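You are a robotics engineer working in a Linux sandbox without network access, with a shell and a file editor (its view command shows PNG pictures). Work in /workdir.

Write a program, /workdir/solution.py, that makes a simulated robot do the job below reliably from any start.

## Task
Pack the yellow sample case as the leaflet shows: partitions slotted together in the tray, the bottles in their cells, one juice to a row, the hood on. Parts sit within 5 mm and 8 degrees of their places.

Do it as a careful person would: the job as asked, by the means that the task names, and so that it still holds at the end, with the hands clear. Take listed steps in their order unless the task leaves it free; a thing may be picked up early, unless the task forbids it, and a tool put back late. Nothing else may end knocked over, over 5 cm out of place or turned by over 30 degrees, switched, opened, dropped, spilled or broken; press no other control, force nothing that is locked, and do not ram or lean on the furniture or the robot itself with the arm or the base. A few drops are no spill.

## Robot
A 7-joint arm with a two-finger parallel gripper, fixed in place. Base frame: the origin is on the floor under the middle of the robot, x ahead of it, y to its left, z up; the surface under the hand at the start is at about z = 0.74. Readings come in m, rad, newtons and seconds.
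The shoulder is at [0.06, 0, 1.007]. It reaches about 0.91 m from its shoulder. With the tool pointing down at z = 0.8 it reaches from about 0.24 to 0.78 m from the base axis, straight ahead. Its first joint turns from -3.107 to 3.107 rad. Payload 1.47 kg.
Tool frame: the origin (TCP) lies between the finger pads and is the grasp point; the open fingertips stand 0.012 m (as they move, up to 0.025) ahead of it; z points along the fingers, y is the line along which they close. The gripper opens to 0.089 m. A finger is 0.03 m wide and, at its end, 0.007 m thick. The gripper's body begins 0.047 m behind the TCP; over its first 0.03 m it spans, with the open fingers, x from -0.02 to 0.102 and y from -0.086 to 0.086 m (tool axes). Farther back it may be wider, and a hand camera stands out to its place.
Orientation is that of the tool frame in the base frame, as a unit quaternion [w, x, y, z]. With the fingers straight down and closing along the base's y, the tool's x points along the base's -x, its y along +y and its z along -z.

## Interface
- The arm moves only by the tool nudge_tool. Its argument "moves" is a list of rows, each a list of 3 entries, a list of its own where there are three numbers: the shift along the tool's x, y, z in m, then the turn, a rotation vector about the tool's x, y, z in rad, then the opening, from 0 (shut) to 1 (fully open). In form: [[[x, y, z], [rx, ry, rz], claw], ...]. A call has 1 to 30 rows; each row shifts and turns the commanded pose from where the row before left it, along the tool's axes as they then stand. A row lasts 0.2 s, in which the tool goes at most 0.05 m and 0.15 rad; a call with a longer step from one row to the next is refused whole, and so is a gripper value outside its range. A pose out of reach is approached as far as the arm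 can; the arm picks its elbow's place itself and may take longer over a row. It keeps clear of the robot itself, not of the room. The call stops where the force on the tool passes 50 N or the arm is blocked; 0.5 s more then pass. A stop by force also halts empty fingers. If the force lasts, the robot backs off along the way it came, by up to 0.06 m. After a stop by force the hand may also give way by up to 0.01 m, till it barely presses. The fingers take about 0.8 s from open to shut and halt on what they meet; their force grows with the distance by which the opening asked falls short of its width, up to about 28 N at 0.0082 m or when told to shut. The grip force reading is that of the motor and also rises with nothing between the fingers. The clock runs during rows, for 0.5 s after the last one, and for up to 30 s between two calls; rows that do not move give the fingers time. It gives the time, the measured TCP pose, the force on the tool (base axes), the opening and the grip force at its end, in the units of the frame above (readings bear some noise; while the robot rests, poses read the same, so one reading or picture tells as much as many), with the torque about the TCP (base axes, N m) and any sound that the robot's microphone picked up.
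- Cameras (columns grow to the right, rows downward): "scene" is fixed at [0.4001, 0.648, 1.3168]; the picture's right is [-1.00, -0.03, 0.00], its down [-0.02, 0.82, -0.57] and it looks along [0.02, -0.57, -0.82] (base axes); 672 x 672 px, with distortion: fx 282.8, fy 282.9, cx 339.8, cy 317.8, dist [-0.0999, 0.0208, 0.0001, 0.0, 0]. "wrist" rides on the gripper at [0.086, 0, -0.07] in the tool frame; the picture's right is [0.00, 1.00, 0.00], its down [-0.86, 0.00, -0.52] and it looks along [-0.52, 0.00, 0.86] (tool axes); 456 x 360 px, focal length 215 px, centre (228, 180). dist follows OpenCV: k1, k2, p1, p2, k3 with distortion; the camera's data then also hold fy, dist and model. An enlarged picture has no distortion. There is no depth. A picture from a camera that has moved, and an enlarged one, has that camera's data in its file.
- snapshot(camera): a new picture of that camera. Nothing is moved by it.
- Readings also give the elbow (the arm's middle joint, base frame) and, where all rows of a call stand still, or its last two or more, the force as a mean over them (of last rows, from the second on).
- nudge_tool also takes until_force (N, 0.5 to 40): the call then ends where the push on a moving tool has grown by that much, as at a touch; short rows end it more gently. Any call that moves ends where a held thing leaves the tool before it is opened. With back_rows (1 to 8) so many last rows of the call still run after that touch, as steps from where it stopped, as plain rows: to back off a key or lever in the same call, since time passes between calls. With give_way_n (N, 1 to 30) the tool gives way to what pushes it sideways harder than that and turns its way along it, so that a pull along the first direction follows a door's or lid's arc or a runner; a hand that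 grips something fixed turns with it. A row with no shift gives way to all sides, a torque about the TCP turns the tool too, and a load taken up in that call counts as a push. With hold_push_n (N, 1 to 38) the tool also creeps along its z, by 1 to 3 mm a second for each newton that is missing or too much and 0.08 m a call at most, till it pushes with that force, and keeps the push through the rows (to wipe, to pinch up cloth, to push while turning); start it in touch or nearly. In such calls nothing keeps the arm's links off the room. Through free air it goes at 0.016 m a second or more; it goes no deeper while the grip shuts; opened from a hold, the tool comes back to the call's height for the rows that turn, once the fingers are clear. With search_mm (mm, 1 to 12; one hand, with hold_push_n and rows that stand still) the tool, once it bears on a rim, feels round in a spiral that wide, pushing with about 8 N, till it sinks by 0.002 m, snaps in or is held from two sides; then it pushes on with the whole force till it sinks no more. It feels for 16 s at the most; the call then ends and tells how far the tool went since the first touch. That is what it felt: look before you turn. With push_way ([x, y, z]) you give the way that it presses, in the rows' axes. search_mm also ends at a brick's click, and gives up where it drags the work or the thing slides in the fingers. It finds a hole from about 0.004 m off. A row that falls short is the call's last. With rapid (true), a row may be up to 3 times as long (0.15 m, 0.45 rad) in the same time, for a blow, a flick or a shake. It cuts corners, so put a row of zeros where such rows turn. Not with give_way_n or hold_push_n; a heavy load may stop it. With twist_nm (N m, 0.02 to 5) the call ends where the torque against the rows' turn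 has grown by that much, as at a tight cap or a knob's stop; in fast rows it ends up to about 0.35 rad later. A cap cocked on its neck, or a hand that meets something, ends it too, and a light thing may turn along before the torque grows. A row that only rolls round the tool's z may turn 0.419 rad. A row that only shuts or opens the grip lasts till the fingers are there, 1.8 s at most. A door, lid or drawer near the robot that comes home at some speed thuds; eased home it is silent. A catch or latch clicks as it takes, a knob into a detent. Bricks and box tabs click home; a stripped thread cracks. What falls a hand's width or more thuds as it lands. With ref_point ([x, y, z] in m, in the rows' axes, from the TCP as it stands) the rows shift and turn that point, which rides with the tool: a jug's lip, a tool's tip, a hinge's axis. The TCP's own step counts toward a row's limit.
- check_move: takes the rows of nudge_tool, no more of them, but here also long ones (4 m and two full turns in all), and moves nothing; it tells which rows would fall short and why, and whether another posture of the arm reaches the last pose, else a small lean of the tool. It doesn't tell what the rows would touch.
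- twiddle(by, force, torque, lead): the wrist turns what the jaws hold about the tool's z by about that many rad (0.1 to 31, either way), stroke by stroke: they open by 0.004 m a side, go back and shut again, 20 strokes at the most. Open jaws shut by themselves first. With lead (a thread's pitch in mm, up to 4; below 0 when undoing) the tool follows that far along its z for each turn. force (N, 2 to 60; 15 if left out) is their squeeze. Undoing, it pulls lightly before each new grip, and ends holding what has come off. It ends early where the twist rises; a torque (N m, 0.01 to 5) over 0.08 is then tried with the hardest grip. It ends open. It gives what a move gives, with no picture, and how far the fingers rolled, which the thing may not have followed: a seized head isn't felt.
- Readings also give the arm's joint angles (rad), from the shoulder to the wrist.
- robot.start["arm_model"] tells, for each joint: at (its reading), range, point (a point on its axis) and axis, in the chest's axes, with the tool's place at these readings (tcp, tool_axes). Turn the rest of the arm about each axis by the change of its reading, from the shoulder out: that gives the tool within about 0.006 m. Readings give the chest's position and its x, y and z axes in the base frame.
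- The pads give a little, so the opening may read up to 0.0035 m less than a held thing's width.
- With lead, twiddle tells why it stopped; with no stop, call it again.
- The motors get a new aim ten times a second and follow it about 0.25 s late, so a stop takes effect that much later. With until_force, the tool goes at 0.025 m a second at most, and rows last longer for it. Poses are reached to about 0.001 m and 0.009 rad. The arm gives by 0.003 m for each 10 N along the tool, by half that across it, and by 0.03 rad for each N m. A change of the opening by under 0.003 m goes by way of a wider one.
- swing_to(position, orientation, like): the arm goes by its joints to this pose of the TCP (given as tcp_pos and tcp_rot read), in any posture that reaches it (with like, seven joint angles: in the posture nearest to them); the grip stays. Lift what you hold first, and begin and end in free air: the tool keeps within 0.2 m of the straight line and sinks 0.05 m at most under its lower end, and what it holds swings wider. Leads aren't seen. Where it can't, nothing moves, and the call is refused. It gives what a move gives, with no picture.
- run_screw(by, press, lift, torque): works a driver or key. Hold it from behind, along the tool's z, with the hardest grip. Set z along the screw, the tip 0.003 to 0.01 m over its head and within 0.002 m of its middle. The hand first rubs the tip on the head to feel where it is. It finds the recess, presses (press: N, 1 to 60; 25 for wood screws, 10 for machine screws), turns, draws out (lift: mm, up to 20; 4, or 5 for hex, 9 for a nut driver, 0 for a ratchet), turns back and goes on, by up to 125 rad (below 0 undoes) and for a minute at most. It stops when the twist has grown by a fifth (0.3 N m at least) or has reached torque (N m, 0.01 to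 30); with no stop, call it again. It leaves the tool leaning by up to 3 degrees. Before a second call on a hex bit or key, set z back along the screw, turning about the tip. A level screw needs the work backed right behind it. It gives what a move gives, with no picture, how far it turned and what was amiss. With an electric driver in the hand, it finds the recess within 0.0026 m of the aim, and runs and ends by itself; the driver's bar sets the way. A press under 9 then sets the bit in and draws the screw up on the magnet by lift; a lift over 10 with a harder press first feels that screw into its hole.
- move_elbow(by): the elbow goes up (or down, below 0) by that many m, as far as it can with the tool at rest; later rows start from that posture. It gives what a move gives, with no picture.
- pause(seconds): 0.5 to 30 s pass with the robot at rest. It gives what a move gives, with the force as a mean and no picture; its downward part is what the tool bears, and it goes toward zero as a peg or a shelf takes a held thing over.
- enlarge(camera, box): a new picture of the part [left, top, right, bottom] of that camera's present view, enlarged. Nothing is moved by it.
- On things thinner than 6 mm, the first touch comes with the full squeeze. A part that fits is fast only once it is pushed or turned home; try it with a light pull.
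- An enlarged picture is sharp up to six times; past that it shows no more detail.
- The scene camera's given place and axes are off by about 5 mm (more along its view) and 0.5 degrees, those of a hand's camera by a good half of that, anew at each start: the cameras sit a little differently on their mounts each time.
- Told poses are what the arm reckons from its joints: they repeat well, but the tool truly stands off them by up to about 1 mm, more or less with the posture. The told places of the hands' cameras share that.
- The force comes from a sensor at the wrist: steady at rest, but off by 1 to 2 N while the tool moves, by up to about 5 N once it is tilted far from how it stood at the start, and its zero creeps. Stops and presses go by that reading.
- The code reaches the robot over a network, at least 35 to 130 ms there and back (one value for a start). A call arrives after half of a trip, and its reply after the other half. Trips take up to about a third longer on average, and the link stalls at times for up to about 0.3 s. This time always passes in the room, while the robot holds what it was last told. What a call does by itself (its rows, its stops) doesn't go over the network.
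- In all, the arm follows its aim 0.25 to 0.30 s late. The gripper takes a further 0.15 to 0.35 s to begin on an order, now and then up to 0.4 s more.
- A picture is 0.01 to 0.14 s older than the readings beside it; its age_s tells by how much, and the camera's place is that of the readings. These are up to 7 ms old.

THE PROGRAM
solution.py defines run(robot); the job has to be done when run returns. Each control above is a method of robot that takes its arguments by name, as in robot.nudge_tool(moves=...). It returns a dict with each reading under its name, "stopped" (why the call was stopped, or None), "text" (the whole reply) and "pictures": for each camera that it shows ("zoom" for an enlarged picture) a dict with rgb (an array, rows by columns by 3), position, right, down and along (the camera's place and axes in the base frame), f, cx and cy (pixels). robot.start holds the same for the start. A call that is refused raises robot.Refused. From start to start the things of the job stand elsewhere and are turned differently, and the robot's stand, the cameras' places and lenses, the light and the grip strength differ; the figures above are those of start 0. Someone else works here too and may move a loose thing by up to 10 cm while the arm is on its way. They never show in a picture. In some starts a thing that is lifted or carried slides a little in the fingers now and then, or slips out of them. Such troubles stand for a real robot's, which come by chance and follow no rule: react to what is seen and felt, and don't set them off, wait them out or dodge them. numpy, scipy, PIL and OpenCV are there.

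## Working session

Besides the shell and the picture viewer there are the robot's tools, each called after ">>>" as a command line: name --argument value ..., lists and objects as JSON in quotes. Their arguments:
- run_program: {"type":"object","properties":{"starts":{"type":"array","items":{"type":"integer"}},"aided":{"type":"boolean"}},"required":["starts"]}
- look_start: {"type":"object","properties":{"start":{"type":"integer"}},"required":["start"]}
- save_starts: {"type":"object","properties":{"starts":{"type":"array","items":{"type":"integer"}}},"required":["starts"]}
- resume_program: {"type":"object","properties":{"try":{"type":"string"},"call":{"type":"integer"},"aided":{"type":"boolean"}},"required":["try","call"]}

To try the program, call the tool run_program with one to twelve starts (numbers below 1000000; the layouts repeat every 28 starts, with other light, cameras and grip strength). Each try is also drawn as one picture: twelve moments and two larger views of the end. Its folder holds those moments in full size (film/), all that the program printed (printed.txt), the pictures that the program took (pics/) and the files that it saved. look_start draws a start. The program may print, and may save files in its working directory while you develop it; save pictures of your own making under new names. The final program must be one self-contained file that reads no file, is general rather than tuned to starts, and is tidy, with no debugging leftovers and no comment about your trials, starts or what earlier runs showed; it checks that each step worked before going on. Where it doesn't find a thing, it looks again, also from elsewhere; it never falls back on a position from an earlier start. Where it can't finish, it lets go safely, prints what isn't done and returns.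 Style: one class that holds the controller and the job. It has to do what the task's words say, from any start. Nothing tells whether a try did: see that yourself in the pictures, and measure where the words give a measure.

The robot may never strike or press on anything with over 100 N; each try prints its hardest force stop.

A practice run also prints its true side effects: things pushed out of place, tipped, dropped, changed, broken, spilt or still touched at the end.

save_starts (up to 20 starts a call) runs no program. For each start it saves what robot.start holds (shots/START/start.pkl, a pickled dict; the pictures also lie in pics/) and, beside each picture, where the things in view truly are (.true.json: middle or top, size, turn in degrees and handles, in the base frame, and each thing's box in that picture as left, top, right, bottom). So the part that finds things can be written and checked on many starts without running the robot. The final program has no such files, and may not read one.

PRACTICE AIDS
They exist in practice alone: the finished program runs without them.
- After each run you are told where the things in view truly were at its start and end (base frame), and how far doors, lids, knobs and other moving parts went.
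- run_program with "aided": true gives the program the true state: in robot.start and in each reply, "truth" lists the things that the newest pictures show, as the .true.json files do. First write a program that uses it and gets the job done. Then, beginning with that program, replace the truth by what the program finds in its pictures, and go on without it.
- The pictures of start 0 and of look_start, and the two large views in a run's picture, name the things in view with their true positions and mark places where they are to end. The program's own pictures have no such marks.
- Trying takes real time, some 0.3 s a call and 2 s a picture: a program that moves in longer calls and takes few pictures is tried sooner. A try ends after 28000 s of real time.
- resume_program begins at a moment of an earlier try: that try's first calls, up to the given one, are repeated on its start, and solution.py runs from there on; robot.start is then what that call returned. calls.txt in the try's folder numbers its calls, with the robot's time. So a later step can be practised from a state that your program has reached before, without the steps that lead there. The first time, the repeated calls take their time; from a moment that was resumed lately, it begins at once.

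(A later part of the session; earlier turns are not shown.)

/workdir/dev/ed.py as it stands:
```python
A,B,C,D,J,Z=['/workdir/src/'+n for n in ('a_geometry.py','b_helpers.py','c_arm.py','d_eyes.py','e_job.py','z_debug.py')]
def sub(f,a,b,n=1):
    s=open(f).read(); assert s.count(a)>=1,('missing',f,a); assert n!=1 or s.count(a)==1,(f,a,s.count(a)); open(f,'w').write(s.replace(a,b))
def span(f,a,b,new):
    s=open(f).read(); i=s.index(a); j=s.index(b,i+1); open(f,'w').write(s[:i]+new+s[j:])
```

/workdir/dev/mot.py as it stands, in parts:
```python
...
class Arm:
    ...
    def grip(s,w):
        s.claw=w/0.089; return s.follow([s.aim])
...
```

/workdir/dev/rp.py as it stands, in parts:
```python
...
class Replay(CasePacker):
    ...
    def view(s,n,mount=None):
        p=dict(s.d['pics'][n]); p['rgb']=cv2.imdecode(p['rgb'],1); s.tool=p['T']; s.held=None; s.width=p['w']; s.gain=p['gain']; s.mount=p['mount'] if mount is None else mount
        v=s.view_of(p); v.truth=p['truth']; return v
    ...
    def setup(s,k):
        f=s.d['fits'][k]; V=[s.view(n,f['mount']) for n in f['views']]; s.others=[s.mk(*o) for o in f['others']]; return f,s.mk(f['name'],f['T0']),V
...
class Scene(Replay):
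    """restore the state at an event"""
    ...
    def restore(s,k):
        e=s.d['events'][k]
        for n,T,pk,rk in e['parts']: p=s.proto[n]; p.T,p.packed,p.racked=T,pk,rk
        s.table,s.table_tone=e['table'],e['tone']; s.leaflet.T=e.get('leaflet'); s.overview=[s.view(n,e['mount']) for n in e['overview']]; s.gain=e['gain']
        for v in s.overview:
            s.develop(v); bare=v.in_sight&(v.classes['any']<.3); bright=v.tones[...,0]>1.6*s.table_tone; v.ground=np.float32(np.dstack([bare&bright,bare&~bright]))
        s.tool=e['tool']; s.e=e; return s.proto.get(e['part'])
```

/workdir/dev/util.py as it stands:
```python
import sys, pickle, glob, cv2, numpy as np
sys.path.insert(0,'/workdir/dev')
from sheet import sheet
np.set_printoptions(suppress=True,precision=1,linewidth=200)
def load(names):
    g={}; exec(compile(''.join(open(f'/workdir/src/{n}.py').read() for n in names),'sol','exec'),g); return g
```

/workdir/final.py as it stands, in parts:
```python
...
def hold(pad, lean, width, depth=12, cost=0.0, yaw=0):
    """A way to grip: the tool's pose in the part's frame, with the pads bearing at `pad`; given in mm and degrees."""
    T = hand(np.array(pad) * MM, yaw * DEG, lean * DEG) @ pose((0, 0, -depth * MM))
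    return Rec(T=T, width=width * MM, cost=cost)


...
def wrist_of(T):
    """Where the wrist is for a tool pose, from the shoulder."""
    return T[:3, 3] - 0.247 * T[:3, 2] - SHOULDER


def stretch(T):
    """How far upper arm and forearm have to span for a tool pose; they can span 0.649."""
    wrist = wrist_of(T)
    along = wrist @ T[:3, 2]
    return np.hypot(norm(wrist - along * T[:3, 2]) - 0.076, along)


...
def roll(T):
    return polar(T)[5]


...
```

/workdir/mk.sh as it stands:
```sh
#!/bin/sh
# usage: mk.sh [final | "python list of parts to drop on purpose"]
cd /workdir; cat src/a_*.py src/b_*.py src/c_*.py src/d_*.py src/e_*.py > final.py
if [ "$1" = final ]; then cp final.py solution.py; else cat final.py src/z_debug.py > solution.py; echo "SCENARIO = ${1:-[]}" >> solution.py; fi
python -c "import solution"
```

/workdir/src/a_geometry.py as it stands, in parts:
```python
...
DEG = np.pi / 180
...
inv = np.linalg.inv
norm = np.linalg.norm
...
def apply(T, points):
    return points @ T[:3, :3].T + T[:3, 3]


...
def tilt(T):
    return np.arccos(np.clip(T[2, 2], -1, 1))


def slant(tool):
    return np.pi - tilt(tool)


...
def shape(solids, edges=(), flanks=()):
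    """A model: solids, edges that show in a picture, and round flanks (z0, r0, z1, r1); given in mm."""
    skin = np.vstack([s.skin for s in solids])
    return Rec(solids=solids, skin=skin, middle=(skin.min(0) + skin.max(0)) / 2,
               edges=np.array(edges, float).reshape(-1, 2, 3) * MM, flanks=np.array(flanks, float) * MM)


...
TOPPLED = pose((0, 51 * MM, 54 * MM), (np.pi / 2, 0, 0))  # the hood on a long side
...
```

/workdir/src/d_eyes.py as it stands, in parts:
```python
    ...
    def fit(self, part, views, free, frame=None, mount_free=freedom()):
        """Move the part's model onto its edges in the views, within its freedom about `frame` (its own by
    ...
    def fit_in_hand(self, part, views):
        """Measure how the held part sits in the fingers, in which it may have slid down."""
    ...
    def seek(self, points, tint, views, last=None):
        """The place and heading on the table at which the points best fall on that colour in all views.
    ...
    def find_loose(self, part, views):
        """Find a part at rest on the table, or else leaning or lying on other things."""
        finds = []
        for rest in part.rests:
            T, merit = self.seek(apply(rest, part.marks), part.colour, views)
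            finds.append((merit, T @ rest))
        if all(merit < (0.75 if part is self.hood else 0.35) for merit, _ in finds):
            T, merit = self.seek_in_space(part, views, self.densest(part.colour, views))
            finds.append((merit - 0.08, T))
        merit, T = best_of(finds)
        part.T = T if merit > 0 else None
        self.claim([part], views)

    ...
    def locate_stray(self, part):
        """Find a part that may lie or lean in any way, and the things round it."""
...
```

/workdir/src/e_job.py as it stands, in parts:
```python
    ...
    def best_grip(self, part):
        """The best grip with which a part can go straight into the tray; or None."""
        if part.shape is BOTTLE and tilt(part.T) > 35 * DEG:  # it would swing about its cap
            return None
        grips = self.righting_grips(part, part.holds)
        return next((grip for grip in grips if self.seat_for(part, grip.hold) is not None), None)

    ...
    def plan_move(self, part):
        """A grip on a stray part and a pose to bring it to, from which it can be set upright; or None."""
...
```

```bash
cd /workdir/dev && export OMP_NUM_THREADS=1 && cat > t14.py <<'EOF'
from rp import *
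np.set_printoptions(precision=1,suppress=True,linewidth=200)
class S(Scene):
    def look_round(s,part,stations,margin=0): return s.V
    def joints_allow(s,T): return True
def gs(g): return g and 'slant %.0f roll %.2f room %.0f askew %.0f w%.0f tool %s stretch %.3f wr %.2f'%(slant(g.tool)/DEG,roll(g.tool),g.room*1e3,g.askew/DEG,g.hold.width*1e3,g.tool[:3,3]*1e3,stretch(g.tool),norm(wrist_of(g.tool)[:2]))
for run,k in [('303',4),('288',2),('309',5),('311',4),('318',5),('322',2)]:
    r=S('036_start'+run); p=r.restore(k); e=r.e; r.V=[r.view(e['pic']+i) for i in range(3)]
    r.locate_stray(p); t=time.time()
    print(run,'hood',apply(p.T,p.shape.middle)*1e3,'tilt %.0f'%(tilt(p.T)/DEG),'handle way',p.T[:3,2].round(2).tolist(),'tray',r.tray.T[:2,3]*1e3)
    g=r.best_grip(p); print('  best',gs(g),'%.1fs'%(time.time()-t))
    if not g:
        m=r.plan_move(p); print('  move',m and (gs(m.grip),m.T[:3,3]*1e3,round(tilt(m.T)/DEG),m.T[:3,2].round(2).tolist(),round(slant(m.T@m.grip.hold.T)/DEG)),'%.1fs'%(time.time()-t))
        if m:
            p.T=m.T; print('  then',gs(r.best_grip(p)))
EOF
python t14.py
```

```text
303 hood [491.6 357.  794.1] tilt 90 handle way [-0.66, 0.76, -0.0] tray [567.7 235.6]
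  best slant 62 roll -0.04 room 2 askew 28 w6 tool [446.  407.5 799.5] stretch 0.531 wr 0.60 0.6s
288 hood [593.   65.8 797.5] tilt 149 handle way [0.28, -0.44, -0.85] tray [532.1 278.3]
  best None 0.0s
  move ('slant 14 roll 1.89 room 15 askew 0 w3 tool [641.2 143.1 850.6] stretch 0.550 wr 0.62', array([413.7,  -9.8, 794. ]), 90, [-0.17, -0.99, 0.0], 45) 0.1s
  then slant 70 roll 0.22 room 188 askew 20 w6 tool [ 391.5 -137.5  796.4] stretch 0.421 wr 0.47
309 hood [528.2 351.9 794.3] tilt 90 handle way [0.55, -0.84, -0.0] tray [352.2 502.5]
  best slant 70 roll 0.05 room 124 askew 20 w6 tool [563.1 298.2 796.6] stretch 0.578 wr 0.64 0.1s
311 hood [465.8  58.1 794.2] tilt 90 handle way [-0.18, -0.98, 0.0] tray [458.6 208.4]
  best slant 70 roll -0.17 room 102 askew 20 w6 tool [454.4  -4.9 796.6] stretch 0.369 wr 0.42 0.1s
318 hood [611.   72.2 794.1] tilt 90 handle way [-0.14, -0.99, -0.01] tray [572.5 243.7]
  best slant 70 roll -0.15 room 53 askew 20 w6 tool [602.1   8.7 796.1] stretch 0.495 wr 0.56 0.1s
322 hood [ 693.9 -111.5  805.9] tilt 180 handle way [0.0, -0.0, -1.0] tray [466.6 132.6]
  best None 0.0s
  move ('slant 45 roll 1.01 room 51 askew 0 w3 tool [632.8 -56.2 871.7] stretch 0.431 wr 0.50', array([ 604.2, -235.8,  794. ]), 90, [-0.48, -0.88, 0.0], 45) 0.1s
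  then slant 70 roll 0.13 room 1000 askew 20 w6 tool [ 542.7 -349.9  796.4] stretch 0.609 wr 0.67
```

```bash
cd /workdir/dev && export OMP_NUM_THREADS=1 && cat > t15.py <<'EOF'
# first survey: which rest wins for the upright hood; and supports of the hood fits
from rp import *
np.set_printoptions(precision=1,suppress=True,linewidth=200)
for d in sorted(glob.glob('/workdir/runs/03[345]*')):
    r=Scene(d.split('/')[-1]); r.restore(0); V=r.overview; out=[]
    for rest in r.hood.rests: T,m=r.seek(apply(rest,r.hood.marks),'yellow',V); out.append(m)
    q=Replay(d.split('/')[-1]); sup=[]
    for k,f in enumerate(q.d['fits']):
        if f['name']=='hood' and f['free'] is not None:
            f,p,W=q.setup(k); 
            if f['held']: q.tool=W[0].tool; s=q.fit_in_hand(p,W)
            else: s=q.fit(p,W,f['free'],f['frame'])
            D=inv(f['T'])@p.T
            sup.append('%s%.2f>%.2f(%.1f)'%('H'*f['held'],f['support'],s,norm(D[:3,3])*1e3))
    print(d[-3:],'%.2f %.2f'%tuple(out),' '.join(sup[:6]),flush=True)
EOF
timeout 560 python t15.py
```

```text
281 0.93 0.92 0.70>0.70(0.0) H0.86>0.88(0.0) H0.85>0.86(0.0) 0.91>0.90(0.0)
282 0.89 0.87 0.70>0.84(0.3) 0.67>0.71(0.1) 0.75>0.77(0.1) H0.93>0.94(0.1) H0.93>0.94(0.1) 0.95>0.95(0.0)
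293 0.95 0.91 0.76>0.80(0.0) H0.91>0.91(0.1) H0.92>0.92(0.0) 0.96>0.97(0.0)
295 0.95 0.93 0.73>0.77(0.1) H0.92>0.92(0.0) H0.93>0.94(0.1) 0.97>0.98(0.0)
300 0.92 0.88 0.74>0.80(0.1) H0.89>0.89(0.0) H0.89>0.89(0.0) 0.95>0.96(0.0)
305 0.91 0.89 0.89>0.85(0.0) H0.95>0.94(0.0) H0.92>0.90(0.3) 0.97>0.97(0.0)
307 0.93 0.87 0.77>0.83(0.2) H0.90>0.90(0.0) H0.89>0.89(0.0) 0.91>0.92(0.1)
280 0.84 0.81 0.68>0.73(0.1) H0.90>0.91(0.1) H0.88>0.89(0.1) 0.95>0.94(0.0)
283 0.82 0.82 0.59>0.74(0.2) 0.84>0.85(0.1) H0.90>0.90(0.0) H0.87>0.92(0.0) 0.93>0.94(0.0)
284 0.88 0.87 0.81>0.84(0.0) H0.90>0.92(0.1) H0.91>0.91(0.1) 0.96>0.97(0.1)
285 0.90 0.86 0.69>0.76(0.1) 0.68>0.75(0.3) H0.85>0.87(0.0) H0.89>0.90(0.0) 0.97>0.97(0.0)
286 0.67 0.73 0.83>0.86(0.1) H0.95>0.94(0.0) H0.95>0.92(0.0) 0.92>0.92(0.0)
287 0.93 0.88 0.72>0.81(0.3) H0.86>0.86(0.1) H0.87>0.88(0.0) 0.97>0.97(0.0)
288 0.86 0.87 0.72>0.76(0.0) H0.92>0.91(0.0) H0.89>0.88(0.1) 0.95>0.97(0.2)
289 0.94 0.89 0.70>0.79(0.3) 0.69>0.77(0.4) H0.92>0.93(0.0) H0.92>0.93(0.0) 0.94>0.93(0.0)
290 0.67 0.69 0.73>0.73(0.0) H0.91>0.92(0.1) H0.90>0.89(0.1) 0.91>0.88(0.0)
291 0.96 0.89 0.70>0.75(0.1) H0.86>0.88(0.1) H0.90>0.90(0.1) 0.97>0.95(0.1)
292 0.93 0.88 0.70>0.85(0.2) H0.95>0.95(0.1) H0.95>0.96(0.1) 0.92>0.92(0.0)
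294 0.91 0.87 0.78>0.78(0.0) H0.94>0.96(0.1) H0.95>0.95(0.0) 0.95>0.96(0.1)
296 0.94 0.89 0.71>0.73(0.1) H0.90>0.91(0.0) H0.94>0.94(0.0) 0.94>0.93(0.1)
297 0.90 0.87 0.77>0.84(0.1) H0.92>0.93(0.0) H0.93>0.93(0.0) 0.97>0.95(0.1)
298 0.95 0.87 0.75>0.71(0.3) H0.92>0.92(0.0) H0.93>0.94(0.0) 0.93>0.94(0.0)
299 0.92 0.90 0.83>0.87(0.1) H0.89>0.91(0.0) H0.88>0.91(0.0) 0.95>0.93(0.0)
301 0.84 0.80 0.87>0.89(0.1) H0.94>0.95(0.1) H0.94>0.95(0.0) 0.96>0.97(0.1)
302 0.93 0.90 0.66>0.75(0.6) H0.90>0.93(0.5) H0.90>0.92(0.4) 0.97>0.98(0.0)
303 0.93 0.89 
304 0.64 0.61 0.74>0.85(0.3) H0.94>0.95(0.0) H0.95>0.95(0.1) 0.95>0.96(0.0)
306 0.89 0.85 0.79>0.81(0.0) H0.90>0.90(0.1) H0.88>0.88(0.0) 0.90>0.92(0.0)
```

```bash
cd /workdir && PYTHONPATH=dev python - <<'EOF'
from ed import *
sub(D, "finds.append((merit, T @ rest))", "finds.append((merit - 0.1 * (rest is TOPPLED), T @ rest))")
EOF
./mk.sh "['@hood']"; for s in 303 288 309 311 318 322; do echo == $s; grep -n "test drop\|TROUBLE\|SURVEY" runs/036_start$s/log.txt | cut -c1-110; tail -n 24 runs/036_start$s/calls.txt | cut -c1-60 | grep -i "snapshot\|swing" | tail -3; done; ls runs/036_start303
```

```text
== 303
1:SURVEY e0 [0, 1, 2, 3, 4, 5] y90 y87 b90 g60 g10 g57 g0 g57 g0 o86 o31 o85 o26 o77 o26 table 348 0.3
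127:NOTE test drop hood [ 578.4   96.1 1004.8]
128:TROUBLE t511 test drop ['put_in']
129:SURVEY e1 [70, 71, 72, 73, 74, 75] y87 y55 b75 table 350 0.2
144:NOTE test drop hood [ 560.3  279.2 1020.7]
145:TROUBLE t575 test drop ['put_in']
146:SURVEY e2 [79, 80, 81, 82, 83, 84] y88 y46 b76 table 349 0.1
161:TROUBLE t629 the fingers met something beside the hood ['fetch', 'take']
162:SURVEY e3 [88, 89, 90, 91, 92, 93] y89 y41 b74 table 350 -0.0
178:TROUBLE t697 Debug.seek_in_space() takes 4 positional arguments but 5 were given ['fetch', 'locate', 'loca
== 288
1:SURVEY e0 [0, 1, 2, 3, 4, 5] y82 y84 b78 g62 g0 g57 g0 g53 g0 o86 o17 o85 o16 o82 o13 table 298 0.7
127:NOTE test drop hood [ 556.9  262.3 1002.4]
128:TROUBLE t508 test drop ['put_in']
129:SURVEY e1 [70, 71, 72, 73, 74, 75] y89 y46 b80 table 299 0.4
145:TROUBLE t575 Debug.seek_in_space() takes 4 positional arguments but 5 were given ['fetch', 'locate', 'loca
== 309
1:SURVEY e0 [0, 1, 2, 3, 4, 5] y91 y91 b89 g60 g0 g58 g0 g57 g0 o98 o51 o89 o51 o88 o51 table 399 45.0
84:TROUBLE t328 the orange bottle 3 slipped out of the fingers ['fetch', 'lift', 'rise', 'line', 'follow', 'se
85:SURVEY e2 [56, 57, 58, 59, 60, 61] y95 y61 b88 g64 g0 g60 g0 g56 g0 o96 o34 table 399 45.1
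123:TROUBLE t502 the apple bottle 3 slipped out of the fingers ['fetch', 'lift', 'rise', 'line', 'follow', 'se
124:SURVEY e3 [75, 76, 77, 78, 79, 80] y95 y49 b91 g69 g0 table 398 45.2
150:NOTE test drop hood [ 463.6  456.7 1024.2]
151:TROUBLE t606 test drop ['put_in']
152:SURVEY e4 [88, 89, 90, 91, 92, 93] y89 y44 b84 table 399 45.1
168:TROUBLE t673 Debug.seek_in_space() takes 4 positional arguments but 5 were given ['fetch', 'locate', 'loca
== 311
1:SURVEY e0 [0, 1, 2, 3, 4, 5] y78 y82 b70 g58 g0 g54 g0 g54 g0 o92 o41 o91 o41 o83 o42 table 295 0.3
128:NOTE test drop hood [ 466.1  -39.9 1013.6]
129:TROUBLE t480 test drop ['put_in']
130:SURVEY e1 [70, 71, 72, 73, 74, 75] y92 y49 b70 table 299 0.2
145:NOTE test drop hood [480.1 104.4 991.1]
146:TROUBLE t537 test drop ['put_in']
147:SURVEY e2 [79, 80, 81, 82, 83, 84] y95 y45 b76 table 299 0.1
162:NOTE test drop hood [ 486.   164.7 1031.4]
163:TROUBLE t595 test drop ['put_in']
164:SURVEY e3 [88, 89, 90, 91, 92, 93] y86 y41 b73 table 299 0.3
180:TROUBLE t660 Debug.seek_in_space() takes 4 positional arguments but 5 were given ['fetch', 'locate', 'loca
== 318
1:SURVEY e0 [0, 1, 2, 3, 4, 5] y72 S-2 y79 b78 g64 g0 g59 g0 g43 g0 o95 o42 o89 o42 o87 o42 table 348 0.2
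128:NOTE test drop hood [ 596.9  146.7 1021.7]
129:TROUBLE t492 test drop ['put_in']
130:SURVEY e1 [70, 71, 72, 73, 74, 75] y89 y34 b74 table 351 0.2
145:NOTE test drop hood [ 606.4  144.4 1010.9]
146:TROUBLE t551 test drop ['put_in']
147:SURVEY e2 [79, 80, 81, 82, 83, 84] y86 y34 b74 table 350 0.2
163:TROUBLE t607 the hood slipped out of the fingers ['fetch', 'lift', 'rise', 'line', 'follow', 'send']
164:SURVEY e3 [88, 89, 90, 91, 92, 93] y81 y39 b75 table 350 0.1
179:NOTE test drop hood [ 585.1  210.6 1027.1]
180:TROUBLE t666 test drop ['put_in']
181:SURVEY e4 [97, 98, 99, 100, 101, 102] y82 y42 b71 table 351 0.2
197:TROUBLE t731 Debug.seek_in_space() takes 4 positional arguments but 5 were given ['fetch', 'locate', 'loca
== 322
1:SURVEY e0 [0, 1, 2, 3, 4, 5] y78 y73 b73 g55 g0 g51 g0 g25 g0 S0 o91 o28 o89 o28 o87 o28 table 298 0.3
127:NOTE test drop hood [ 497.5   54.4 1022. ]
128:TROUBLE t478 test drop ['put_in']
129:SURVEY e1 [70, 71, 72, 73, 74, 75] y86 y46 b70 table 299 0.2
145:TROUBLE t544 Debug.seek_in_space() takes 4 positional arguments but 5 were given ['fetch', 'locate', 'loca
calls.txt
dbg.pkl
film
film.png
log.txt
pics
printed.txt
solution.py
```

```bash
cd /workdir && head -3 runs/036_start303/calls.txt | cut -c1-150; for s in 303 288 309 311 318 322; do echo == $s $(grep -i "snapshot" runs/036_start$s/calls.txt | tail -6 | head -1 | cut -c1-60); done; grep -i -n "swing" runs/036_start303/calls.txt | cut -c1-80
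```

```text
1 1.1 s nudge_tool
2 3.9 s swing_to
3 4.7 s nudge_tool
== 303 484 641.0 s snapshot
== 288 401 516.5 s snapshot
== 309 493 614.9 s snapshot
== 311 489 603.4 s snapshot
== 318 534 674.8 s snapshot
== 322 399 486.5 s snapshot
2:2 3.9 s swing_to
396:396 514.2 s swing_to
440:440 578.6 s swing_to
480:480 635.0 s swing_to
```

>>> resume_program --try "036_start288" --call 401 --aided true

```text
start 288: the program ran to its end; ended at 723 s after 135 calls; force stops 0; side effects: none; picture: runs/037_start288/film.png
truly, at the start (base frame, m): shelf tray middle [0.531, 0.278, 0.765], turned -124.0 degrees; long partition middle [0.487, 0.576, 0.786], turned -86.0 degrees; short partition middle [0.391, 0.57, 0.786], turned -86.0 degrees; short partition middle [0.439, 0.573, 0.786], turned -86.0 degrees; orange juice bottle middle [0.347, 0.15, 0.796], turned 54.0 degrees; orange juice bottle middle [0.59, 0.573, 0.796], turned 101.0 degrees; orange juice bottle middle [0.344, 0.46, 0.796], turned -103.0 degrees; apple juice bottle middle [0.378, 0.052, 0.796], turned -11.0 degrees; apple juice bottle middle [0.534, 0.032, 0.796], turned 71.0 degrees; apple juice bottle middle [0.36, 0.367, 0.796], turned -146.0 degrees; case hood middle [0.43, -0.11, 0.805], turned -32.0 degrees; partition holder middle [0.437, 0.573, 0.752], turned -86.0 degrees
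truly, at the end (base frame, m): shelf tray middle [0.532, 0.278, 0.765], turned -123.0 degrees; case hood middle [0.532, 0.279, 0.824], turned 57.0 degrees; leaflet middle [0.754, 0.17, 0.873], turned -83.0 degrees; partition holder middle [0.437, 0.573, 0.752], turned -87.0 degrees
The case is packed.
```

View /workdir/runs/037_start288/film.png

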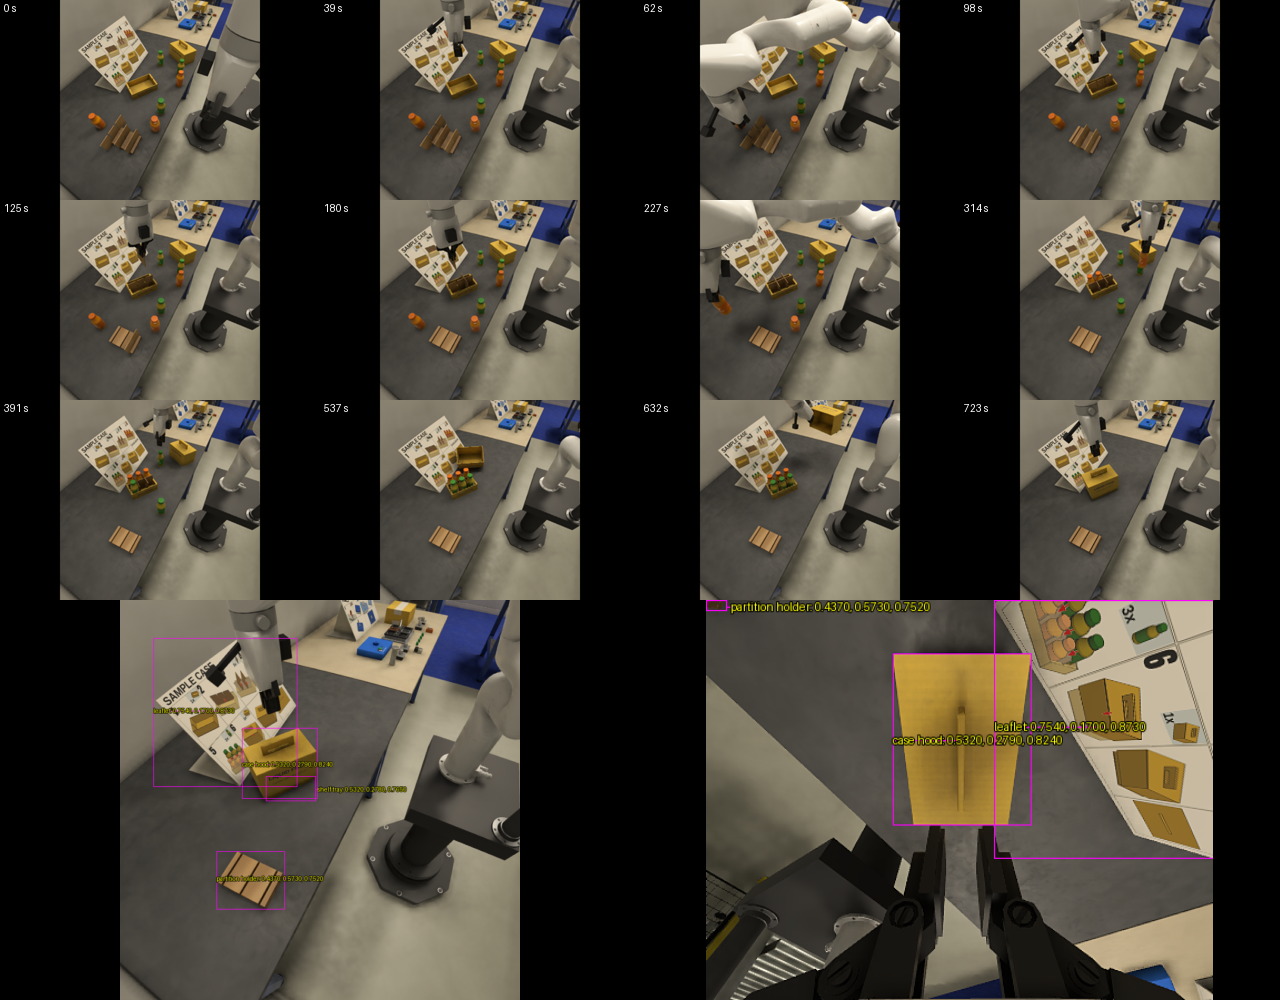

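```bash
cd /workdir && grep -v "^  f" runs/037_start288/log.txt | cut -c1-190; grep "hood" runs/037_start288/log.txt | grep "^  f" | cut -c1-170
```

```text
SURVEY e0 [0, 1, 2, 3, 4, 5] y94 y90 y54 b84 table 297 0.6
   tray [529, 280, 765] t0 h-124; holde [437, 573, 752] t0 h-87; hood [589, 76, 806] t0 h-149
MOUNT [-1.8  0.6  3.2] [3.1 4.2 1.7]
PACK hood t562
NOTE stray e1 hood [593, 66, 797] t149 h-148 ERR [-0.4  0.6 -0.7] yaw 0.0 tilt 148.7/148 f17
NOTE ease e2 hood t605
   grasp hood slant 14 roll 1.89 stretch 0.553 w 2.7 F 25.0 z 848.9 [ 0.  -0.5 -0.5] q [-0.6  0.8  0.7  1.5 -0.3  1.1 -1.8]
NOTE set_down hood [452.6 -65.8 794. ] tilt 90 slant 45
   t636 ['stopped in row 10: the force on the tool changed b'] [531.4 -89.9 787.2] [ 0.1 -0.8  0.2]
NOTE stray e3 hood [434, -129, 795] t90 h163 ERR [ 0.1 -0.9 -0.1] yaw 0.0 tilt 90.0/90 f18
NOTE  grasp hood slant 71 roll 0.19 stretch 0.453 w 13.3 F 28.0 z 799.4 [-0.7 -1.   4.1] q [-0.1  0.7 -0.4  1.9  1.   1.8 -1.3]
  lower_in True left -1.3 [-0.1 -0.6 -0.6]
  f16 t584 hood  [12] 0.52 d [ 2.6 -9.1  0. ] [0.  0.  1.3] ERR [ -0.4 -20.6   8.5] yaw 0.0 tilt 0.0/148
  f17 t605 hood  [13, 14, 15] 0.96 d [  2.6 -23.5 113.2] [-148.6   -1.4    0.2] ERR [-0.4  0.6 -0.7] yaw 0.0 tilt 148.7/148
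  f18 t666 hood  [16, 17, 18] 0.78 d [0.4 1.  0.4] [   0.1    0.  -180. ] ERR [ 0.1 -0.9 -0.1] yaw 0.0 tilt 90.0/90
  f19 t700 hood HELD [19, 20] 0.90 d [ 0.5  0.4 -4.5] [ 0.  -0.1 -0.1] ERR [ 0.1  1.3 -2.6] yaw 0.0 tilt 0.1/0
  f21 t702 hood HELD [21, 22] 0.93 d [ 0.  -0.1 -0.1] [-0.1 -0.  -0. ] ERR [ 0.6  0.5 -1.8] yaw -0.5 tilt 0.0/0
  f23 t722 hood  [23] 0.97 d [-0.7  0.4 -1.6] [ 0.3  0.2 -0.3] ERR [-0.4 -0.2 -1.6] yaw -0.6 tilt 0.3/0
```

>>> resume_program --try "036_start303" --call 484 --aided true

```text
start 303: the program ran to its end; ended at 1296 s after 432 calls; force stops 0; side effects: none; picture: runs/038_start303/film.png
truly, at the start (base frame, m): shelf tray middle [0.568, 0.236, 0.765], turned 51.0 degrees; long partition middle [0.504, 0.541, 0.786], turned -53.0 degrees; short partition middle [0.428, 0.483, 0.786], turned -53.0 degrees; short partition middle [0.466, 0.512, 0.786], turned -53.0 degrees; orange juice bottle middle [0.473, 0.097, 0.796], turned -157.0 degrees; orange juice bottle middle [0.549, 0.39, 0.796], turned 130.0 degrees; orange juice bottle middle [0.651, 0.508, 0.796], turned 117.0 degrees; apple juice bottle middle [0.389, 0.08, 0.796], turned -110.0 degrees; apple juice bottle middle [0.631, 0.369, 0.796], turned 168.0 degrees; apple juice bottle middle [0.414, 0.264, 0.796], turned -96.0 degrees; case hood middle [0.55, -0.046, 0.805], turned 178.0 degrees; partition holder middle [0.465, 0.512, 0.752], turned -53.0 degrees
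truly, at the end (base frame, m): shelf tray middle [0.588, 0.259, 0.765], turned 51.0 degrees; case hood middle [0.588, 0.26, 0.824], turned -129.0 degrees; leaflet middle [0.829, 0.295, 0.873], turned -97.0 degrees; partition holder middle [0.464, 0.511, 0.752], turned -53.0 degrees
the fingers met something beside the hood; looking again
the tray is not where it was; looking again
the fingers met something beside the orange bottle 1; looking again
The case is packed.
```

>>> resume_program --try "036_start322" --call 399 --aided true

```text
start 322: the program ran to its end; ended at 698 s after 136 calls; force stops 0; side effects: none; picture: runs/039_start322/film.png
truly, at the start (base frame, m): shelf tray middle [0.467, 0.131, 0.765], turned 9.0 degrees; long partition middle [0.471, 0.406, 0.786], turned -109.0 degrees; short partition middle [0.38, 0.438, 0.786], turned -109.0 degrees; short partition middle [0.425, 0.422, 0.786], turned -109.0 degrees; orange juice bottle middle [0.618, 0.035, 0.796], turned -170.0 degrees; orange juice bottle middle [0.501, 0.291, 0.796], turned -77.0 degrees; orange juice bottle middle [0.348, 0.236, 0.796], turned -79.0 degrees; apple juice bottle middle [0.368, -0.118, 0.796], turned -116.0 degrees; apple juice bottle middle [0.361, 0.029, 0.796], turned -82.0 degrees; apple juice bottle middle [0.629, 0.308, 0.796], turned 44.0 degrees; case hood middle [0.519, -0.096, 0.805], turned -98.0 degrees; partition holder middle [0.424, 0.422, 0.752], turned -109.0 degrees
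truly, at the end (base frame, m): shelf tray middle [0.468, 0.132, 0.765], turned 9.0 degrees; case hood middle [0.468, 0.131, 0.824], turned -171.0 degrees; leaflet middle [0.794, 0.166, 0.873], turned -94.0 degrees; partition holder middle [0.424, 0.422, 0.752], turned -109.0 degrees
truly, parts that move: pump button slides from 0 (shut) to 4 (open) mm: -0 at the start, -0 to -0 on the way, -0 at the end
The case is packed.
```

>>> resume_program --try "036_start309" --call 493 --aided true

```text
start 309: the program ran to its end; ended at 768 s after 103 calls; force stops 0; side effects: none; picture: runs/040_start309/film.png
truly, at the start (base frame, m): shelf tray middle [0.353, 0.504, 0.765], turned -52.0 degrees; long partition middle [0.173, 0.758, 0.786], turned -43.0 degrees; short partition middle [0.108, 0.687, 0.786], turned -43.0 degrees; short partition middle [0.14, 0.722, 0.786], turned -43.0 degrees; orange juice bottle middle [0.475, 0.371, 0.796], turned 122.0 degrees; orange juice bottle middle [0.201, 0.486, 0.796], turned 94.0 degrees; orange juice bottle middle [0.106, 0.553, 0.796], turned -49.0 degrees; apple juice bottle middle [0.325, 0.377, 0.796], turned 63.0 degrees; apple juice bottle middle [0.181, 0.569, 0.796], turned 26.0 degrees; apple juice bottle middle [0.309, 0.671, 0.796], turned -132.0 degrees; case hood middle [0.598, 0.271, 0.805], turned -4.0 degrees
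truly, at the end (base frame, m): case hood middle [0.351, 0.504, 0.824], turned 127.0 degrees; leaflet middle [0.525, 0.7, 0.873], turned -45.0 degrees; partition holder middle [0.139, 0.722, 0.752], turned -43.0 degrees
The case is packed.
```

View /workdir/runs/038_start303/film.png

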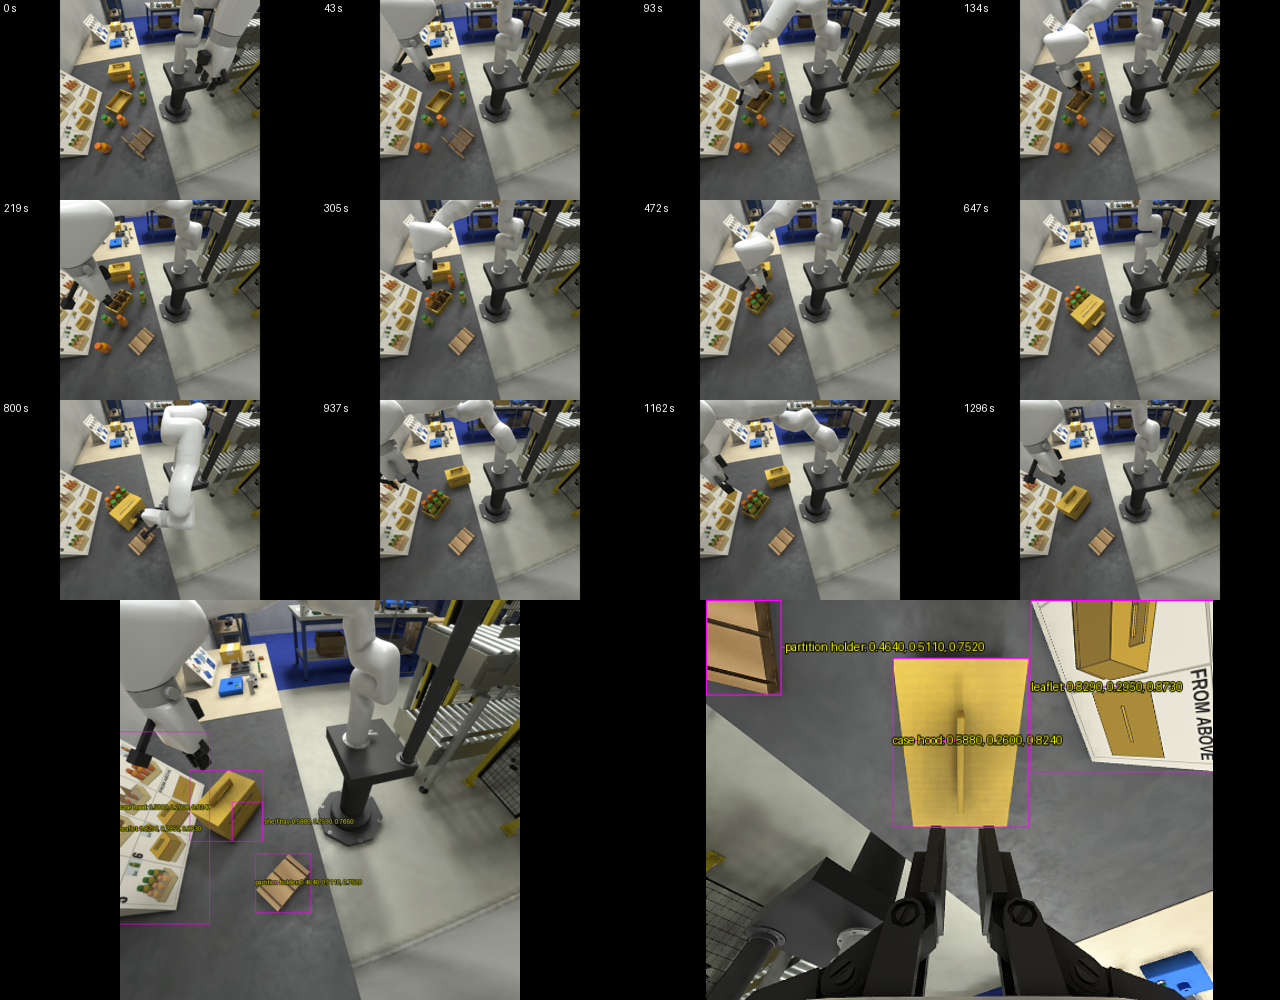

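```bash
cd /workdir && grep -v "^  f" runs/038_start303/log.txt | cut -c1-220 | head -60; grep "hood\|tray" runs/038_start303/log.txt | grep "^  f" | cut -c1-150 | sed -n 7,30p
```

```text
SURVEY e0 [0, 1, 2, 3, 4, 5] y89 y95 y46 b77 table 348 0.2
   tray [568, 238, 765] t0 h-130; holde [464, 512, 752] t0 h127; hood [502, 346, 806] t0 h-133
MOUNT [-1.   0.3  2.5] [ 1.4 -0.2  0.4]
PACK hood t685
   t712 ['stopped in row 4: the force on the tool changed by'] [503.7 342.6 873.6] [-0.5  0.1  0.8]
TROUBLE t712 the fingers met something beside the hood ['fetch', 'take']
SURVEY e1 [13, 14, 15, 16, 17, 18] y86 y90 y39 b77 table 349 0.4
   tray [568, 236, 765] t0 h-129; holde [465, 513, 752] t0 h125; hood [507, 340, 806] t0 h45
PACK hood t739
NOTE stray e2 hood [492, 357, 795] t90 h41 ERR [ 0.7 -0.6 -0.5] yaw 0.0 tilt 90.0/90 f27
NOTE  grasp hood slant 64 roll 0.07 stretch 0.491 w 16.1 F 27.7 z 802.5 [ 0.5 -0.2  5.2] q [ 0.3  0.7  0.1  1.7 -1.2  1.4  1. ]
   t818 ['stopped in row 5: the force on the tool changed by'] [566.2 233.7 972.4] [-1.2 -1.5  0.4]
  lower_in False left 69.5 [-1.2 -1.5  0.4]
TROUBLE t822 the tray is not where it was ['put_in', 'put_in', 'aim', 'confirm']
NOTE set_down hood [418.8  51.  740. ] tilt 0 slant 22
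   t830 ['stopped in row 10: the force on the tool changed b'] [415.   51.1 880.9] [ 0.4 -0.3  0.4]
SURVEY e3 [30, 31, 32, 33, 34, 35] y92 y90 y54 b82 table 348 0.4
   tray [587, 264, 765] t0 h-128; holde [464, 512, 752] t0 h127; hood [419, 54, 806] t0 h10
PACK hood t857
PACK orange bottle 1 t873
NOTE stray e4 orange bottle 1 [636, 277, 799] t0 h-59 ERR [-0.2  0.3  0.5] yaw 0.0 tilt 0.5/0 f44
PACK hood t896
PACK orange bottle 1 t916
NOTE stray e5 orange bottle 1 [636, 277, 800] t0 h-129 ERR [-0.2 -0.5  0.5] yaw 0.0 tilt 0.4/0 f55
PACK hood t939
PACK orange bottle 1 t959
NOTE stray e6 orange bottle 1 [636, 278, 800] t0 h-158 ERR [ 0.  -0.7  0.6] yaw 0.0 tilt 0.4/0 f66
PACK hood t982
PACK orange bottle 1 t1002
NOTE stray e7 orange bottle 1 [636, 278, 799] t0 h57 ERR [ 0.6  0.2 -0. ] yaw 0.0 tilt 0.5/0 f77
PACK hood t1025
PACK orange bottle 1 t1044
NOTE stray e8 orange bottle 1 [636, 277, 799] t0 h-129 ERR [-0.4 -0.3  0.3] yaw 0.0 tilt 0.4/0 f88
PACK hood t1068
PACK orange bottle 1 t1086
NOTE stray e9 orange bottle 1 [636, 277, 799] t1 h-129 ERR [-0.4  0.2  0.4] yaw 0.0 tilt 0.7/0 f99
   t1125 ['stopped in row 4: the force on the tool changed by'] [637.8 277.4 869.6] [ 0.  -0.2  0.4]
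TROUBLE t1125 the fingers met something beside the orange bottle 1 ['fetch', 'take']
SURVEY e10 [66, 67, 68, 69, 70, 71] y93 y90 y59 b77 o38 o10 table 349 0.4
   tray [589, 263, 765] t0 h-128; holde [464, 512, 752] t0 h127; orang [639, 279, 796] t0 h3; hood [418, 54, 806] t0 h-173
PACK orange bottle 1 t1153
   grasp orange bottle 1 slant 0 roll 0.00 stretch 0.569 w 28.3 F 27.6 z 855.7 [ 0.5 -0.7  0.1] q [-0.   0.7  0.1  1.4 -0.   1.1  0. ]
   t1200 ['stopped in row 6: the force on the tool changed by'] [635.9 281.7 855.6] [ 0.6 -0.2 -0.4]
  lower_in True left 0.3 [ 0.6 -0.2 -0.4]
PACK hood t1204
NOTE stray e11 hood [517, 59, 803] t0 h-172 ERR [ 0.3  0.6 -1.8] yaw 0.1 tilt 0.1/0 f118
   grasp hood slant 0 roll 0.01 stretch 0.399 w 6.0 F 27.0 z 867.3 [ 0.5 -0.3 -0.2] q [ 0.1  0.1 -0.1  2.2  0.   0.8 -0. ]
  lower_in True left -1.6 [ 1.  -0.4 -0.4]
  f6 t701 tray  [10, 11] 0.81 d [-0.3 -1.   0. ] [ 0.  0. -0.] ERR [-0.7 -1.1  0. ] yaw -0.3 tilt 0.0/0
  f16 t707 hood  [12] 0.56 d [0.8 3.4 0. ] [ 0.   0.  -6.4] ERR [-0.  19.  11.5] yaw 0.0 tilt 0.0/90
  f17 t753 tray  [19, 20] 0.77 d [-0.1  0.4  0. ] [ 0.  0. -0.] ERR [-0.8 -0.7  0. ] yaw -0.3 tilt 0.0/0
  f27 t776 hood  [21, 22, 23] 0.80 d [ -3.  -43.1  54.5] [-90.    2.5  -3.4] ERR [ 0.7 -0.6 -0.5] yaw 0.0 tilt 90.0/90
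  f28 t809 hood HELD [24, 25] 0.91 d [  2.1   0.4 -10.2] [ 0.4 -1.3  0. ] ERR [-0.2 -0.1 -2.7] yaw -0.4 tilt 1.3/1
  f29 t809 tray  [24, 25] 0.80 d [-0.2 -0.3  0. ] [0.  0.  0.3] ERR [-0.7 -0.9  0. ] yaw -0.0 tilt 0.0/0
  f30 t811 hood HELD [26, 27] 0.93 d [-0.1  0.2 -0.1] [0.1 0.1 0. ] ERR [ 0.1  0.1 -2.6] yaw 0.2 tilt 0.4/0
  f31 t811 tray  [26, 27] 0.73 d [0.5 0.1 0. ] [ 0.  0. -0.] ERR [-0.2 -0.9  0. ] yaw -0.1 tilt 0.0/0
  f32 t822 hood HELD [28, 29] 0.90 d [-16.5  -0.    2.7] [-0.1  7.5 -0.2] ERR [-0.4  0.5 -2. ] yaw -0.1 tilt 7.5/7
  f33 t822 tray  [28, 29] 0.40 d [0.4 1.2 0. ] [ 0.   0.  -0.2] ERR [31.4  0.1  0. ] yaw -0.3 tilt 0.0/0
  f34 t873 tray  [36, 37] 0.80 d [1.8 3.8 0. ] [ 0.  0. -1.] ERR [-1.2 -0.3  0. ] yaw -0.2 tilt 0.0/0
  f45 t916 tray  [41, 42] 0.80 d [ 0.1 -0.3  0. ] [0.  0.  0.1] ERR [-0.9 -0.5  0. ] yaw -0.2 tilt 0.0/0
  f56 t959 tray  [46, 47] 0.82 d [-0.2  0.   0. ] [0. 0. 0.] ERR [-1.1 -0.4  0. ] yaw -0.2 tilt 0.0/0
  f67 t1002 tray  [51, 52] 0.84 d [-0.1 -0.3  0. ] [ 0.   0.  -0.2] ERR [-1.2 -0.5  0. ] yaw -0.3 tilt 0.0/0
  f78 t1044 tray  [56, 57] 0.82 d [ 0.2 -0.   0. ] [ 0.  0. -0.] ERR [-1.1 -0.3  0. ] yaw -0.2 tilt 0.0/0
  f89 t1086 tray  [61, 62] 0.81 d [-0.1 -0.2  0. ] [0. 0. 0.] ERR [-1.3 -0.5  0. ] yaw -0.2 tilt 0.0/0
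  f102 t1182 tray  [73] 0.94 d [2.6 1.3 0. ] [ 0.   0.  -1.3] ERR [-1.2 -0.5  0. ] yaw -0.5 tilt 0.0/0
  f104 t1185 tray  [74] 0.86 d [-0.2 -0.2  0. ] [0.  0.  0.1] ERR [-1.4 -0.7  0. ] yaw -0.4 tilt 0.0/0
  f105 t1204 tray  [75] 0.76 d [0.5 0.1 0. ] [0.  0.  0.2] ERR [-0.9 -0.6  0. ] yaw -0.3 tilt 0.0/0
  f107 t1218 tray  [76, 77] 0.82 d [-0.1  0.2  0. ] [0.  0.  0.1] ERR [-1.  -0.4  0. ] yaw -0.2 tilt 0.0/0
  f117 t1225 hood  [78] 0.21 d [-9.9  8.3  0. ] [0.  0.  0.8] ERR [89.4  0.9  0.5] yaw -0.0 tilt 0.0/0
  f118 t1245 hood  [79, 80, 81] 0.90 d [-99.2   6.8  -2.3] [-0.   0.1  0.9] ERR [ 0.3  0.6 -1.8] yaw 0.1 tilt 0.1/0
  f119 t1273 hood HELD [82, 83] 0.91 d [-0.4  0.2  0.1] [ 0.3  0.1 -0.1] ERR [ 0.5 -0.  -2.4] yaw -0.7 tilt 0.4/0
  f120 t1273 tray  [82, 83] 0.86 d [-0.3 -1.5  0. ] [0.  0.  0.1] ERR [-1.  -0.4  0. ] yaw -0.4 tilt 0.0/0
```

```bash
cd /workdir && awk '$2>800 && $2<826' runs/038_start303/calls.txt; ls runs/038_start303/film runs/038_start303/pics | head -40; cd dev; OMP_NUM_THREADS=1 python rp.py 038 30 31 32 33
```

```text
597 803.8 s nudge_tool
598 807.1 s nudge_tool
599 807.9 s nudge_tool
600 808.9 s nudge_tool
601 809.0 s enlarge
602 809.1 s enlarge
603 810.4 s nudge_tool
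604 811.4 s nudge_tool
605 811.5 s enlarge
606 811.6 s enlarge
607 814.2 s nudge_tool
608 815.3 s nudge_tool
609 816.1 s nudge_tool
610 817.8 s nudge_tool
611 819.2 s nudge_tool
612 820.6 s nudge_tool
613 821.4 s nudge_tool
614 822.5 s nudge_tool
615 822.6 s enlarge
616 822.7 s enlarge
617 825.5 s nudge_tool
runs/038_start303/film:
00_0s.png
01_43s.png
02_93s.png
03_134s.png
04_219s.png
05_305s.png
06_472s.png
07_647s.png
08_800s.png
09_937s.png
10_1162s.png
11_1296s.png

runs/038_start303/pics:
532_wrist.json
532_wrist.png
539_wrist.json
539_wrist.png
542_wrist.json
542_wrist.png
545_wrist.json
545_wrist.png
548_wrist.json
548_wrist.png
551_wrist.json
551_wrist.png
554_wrist.json
554_wrist.png
558_zoom.json
558_zoom.png
563_zoom.json
563_zoom.png
566_zoom.json
566_zoom.png
572_zoom.json
572_zoom.png
577_zoom.json
577_zoom.png
582_zoom.json
```

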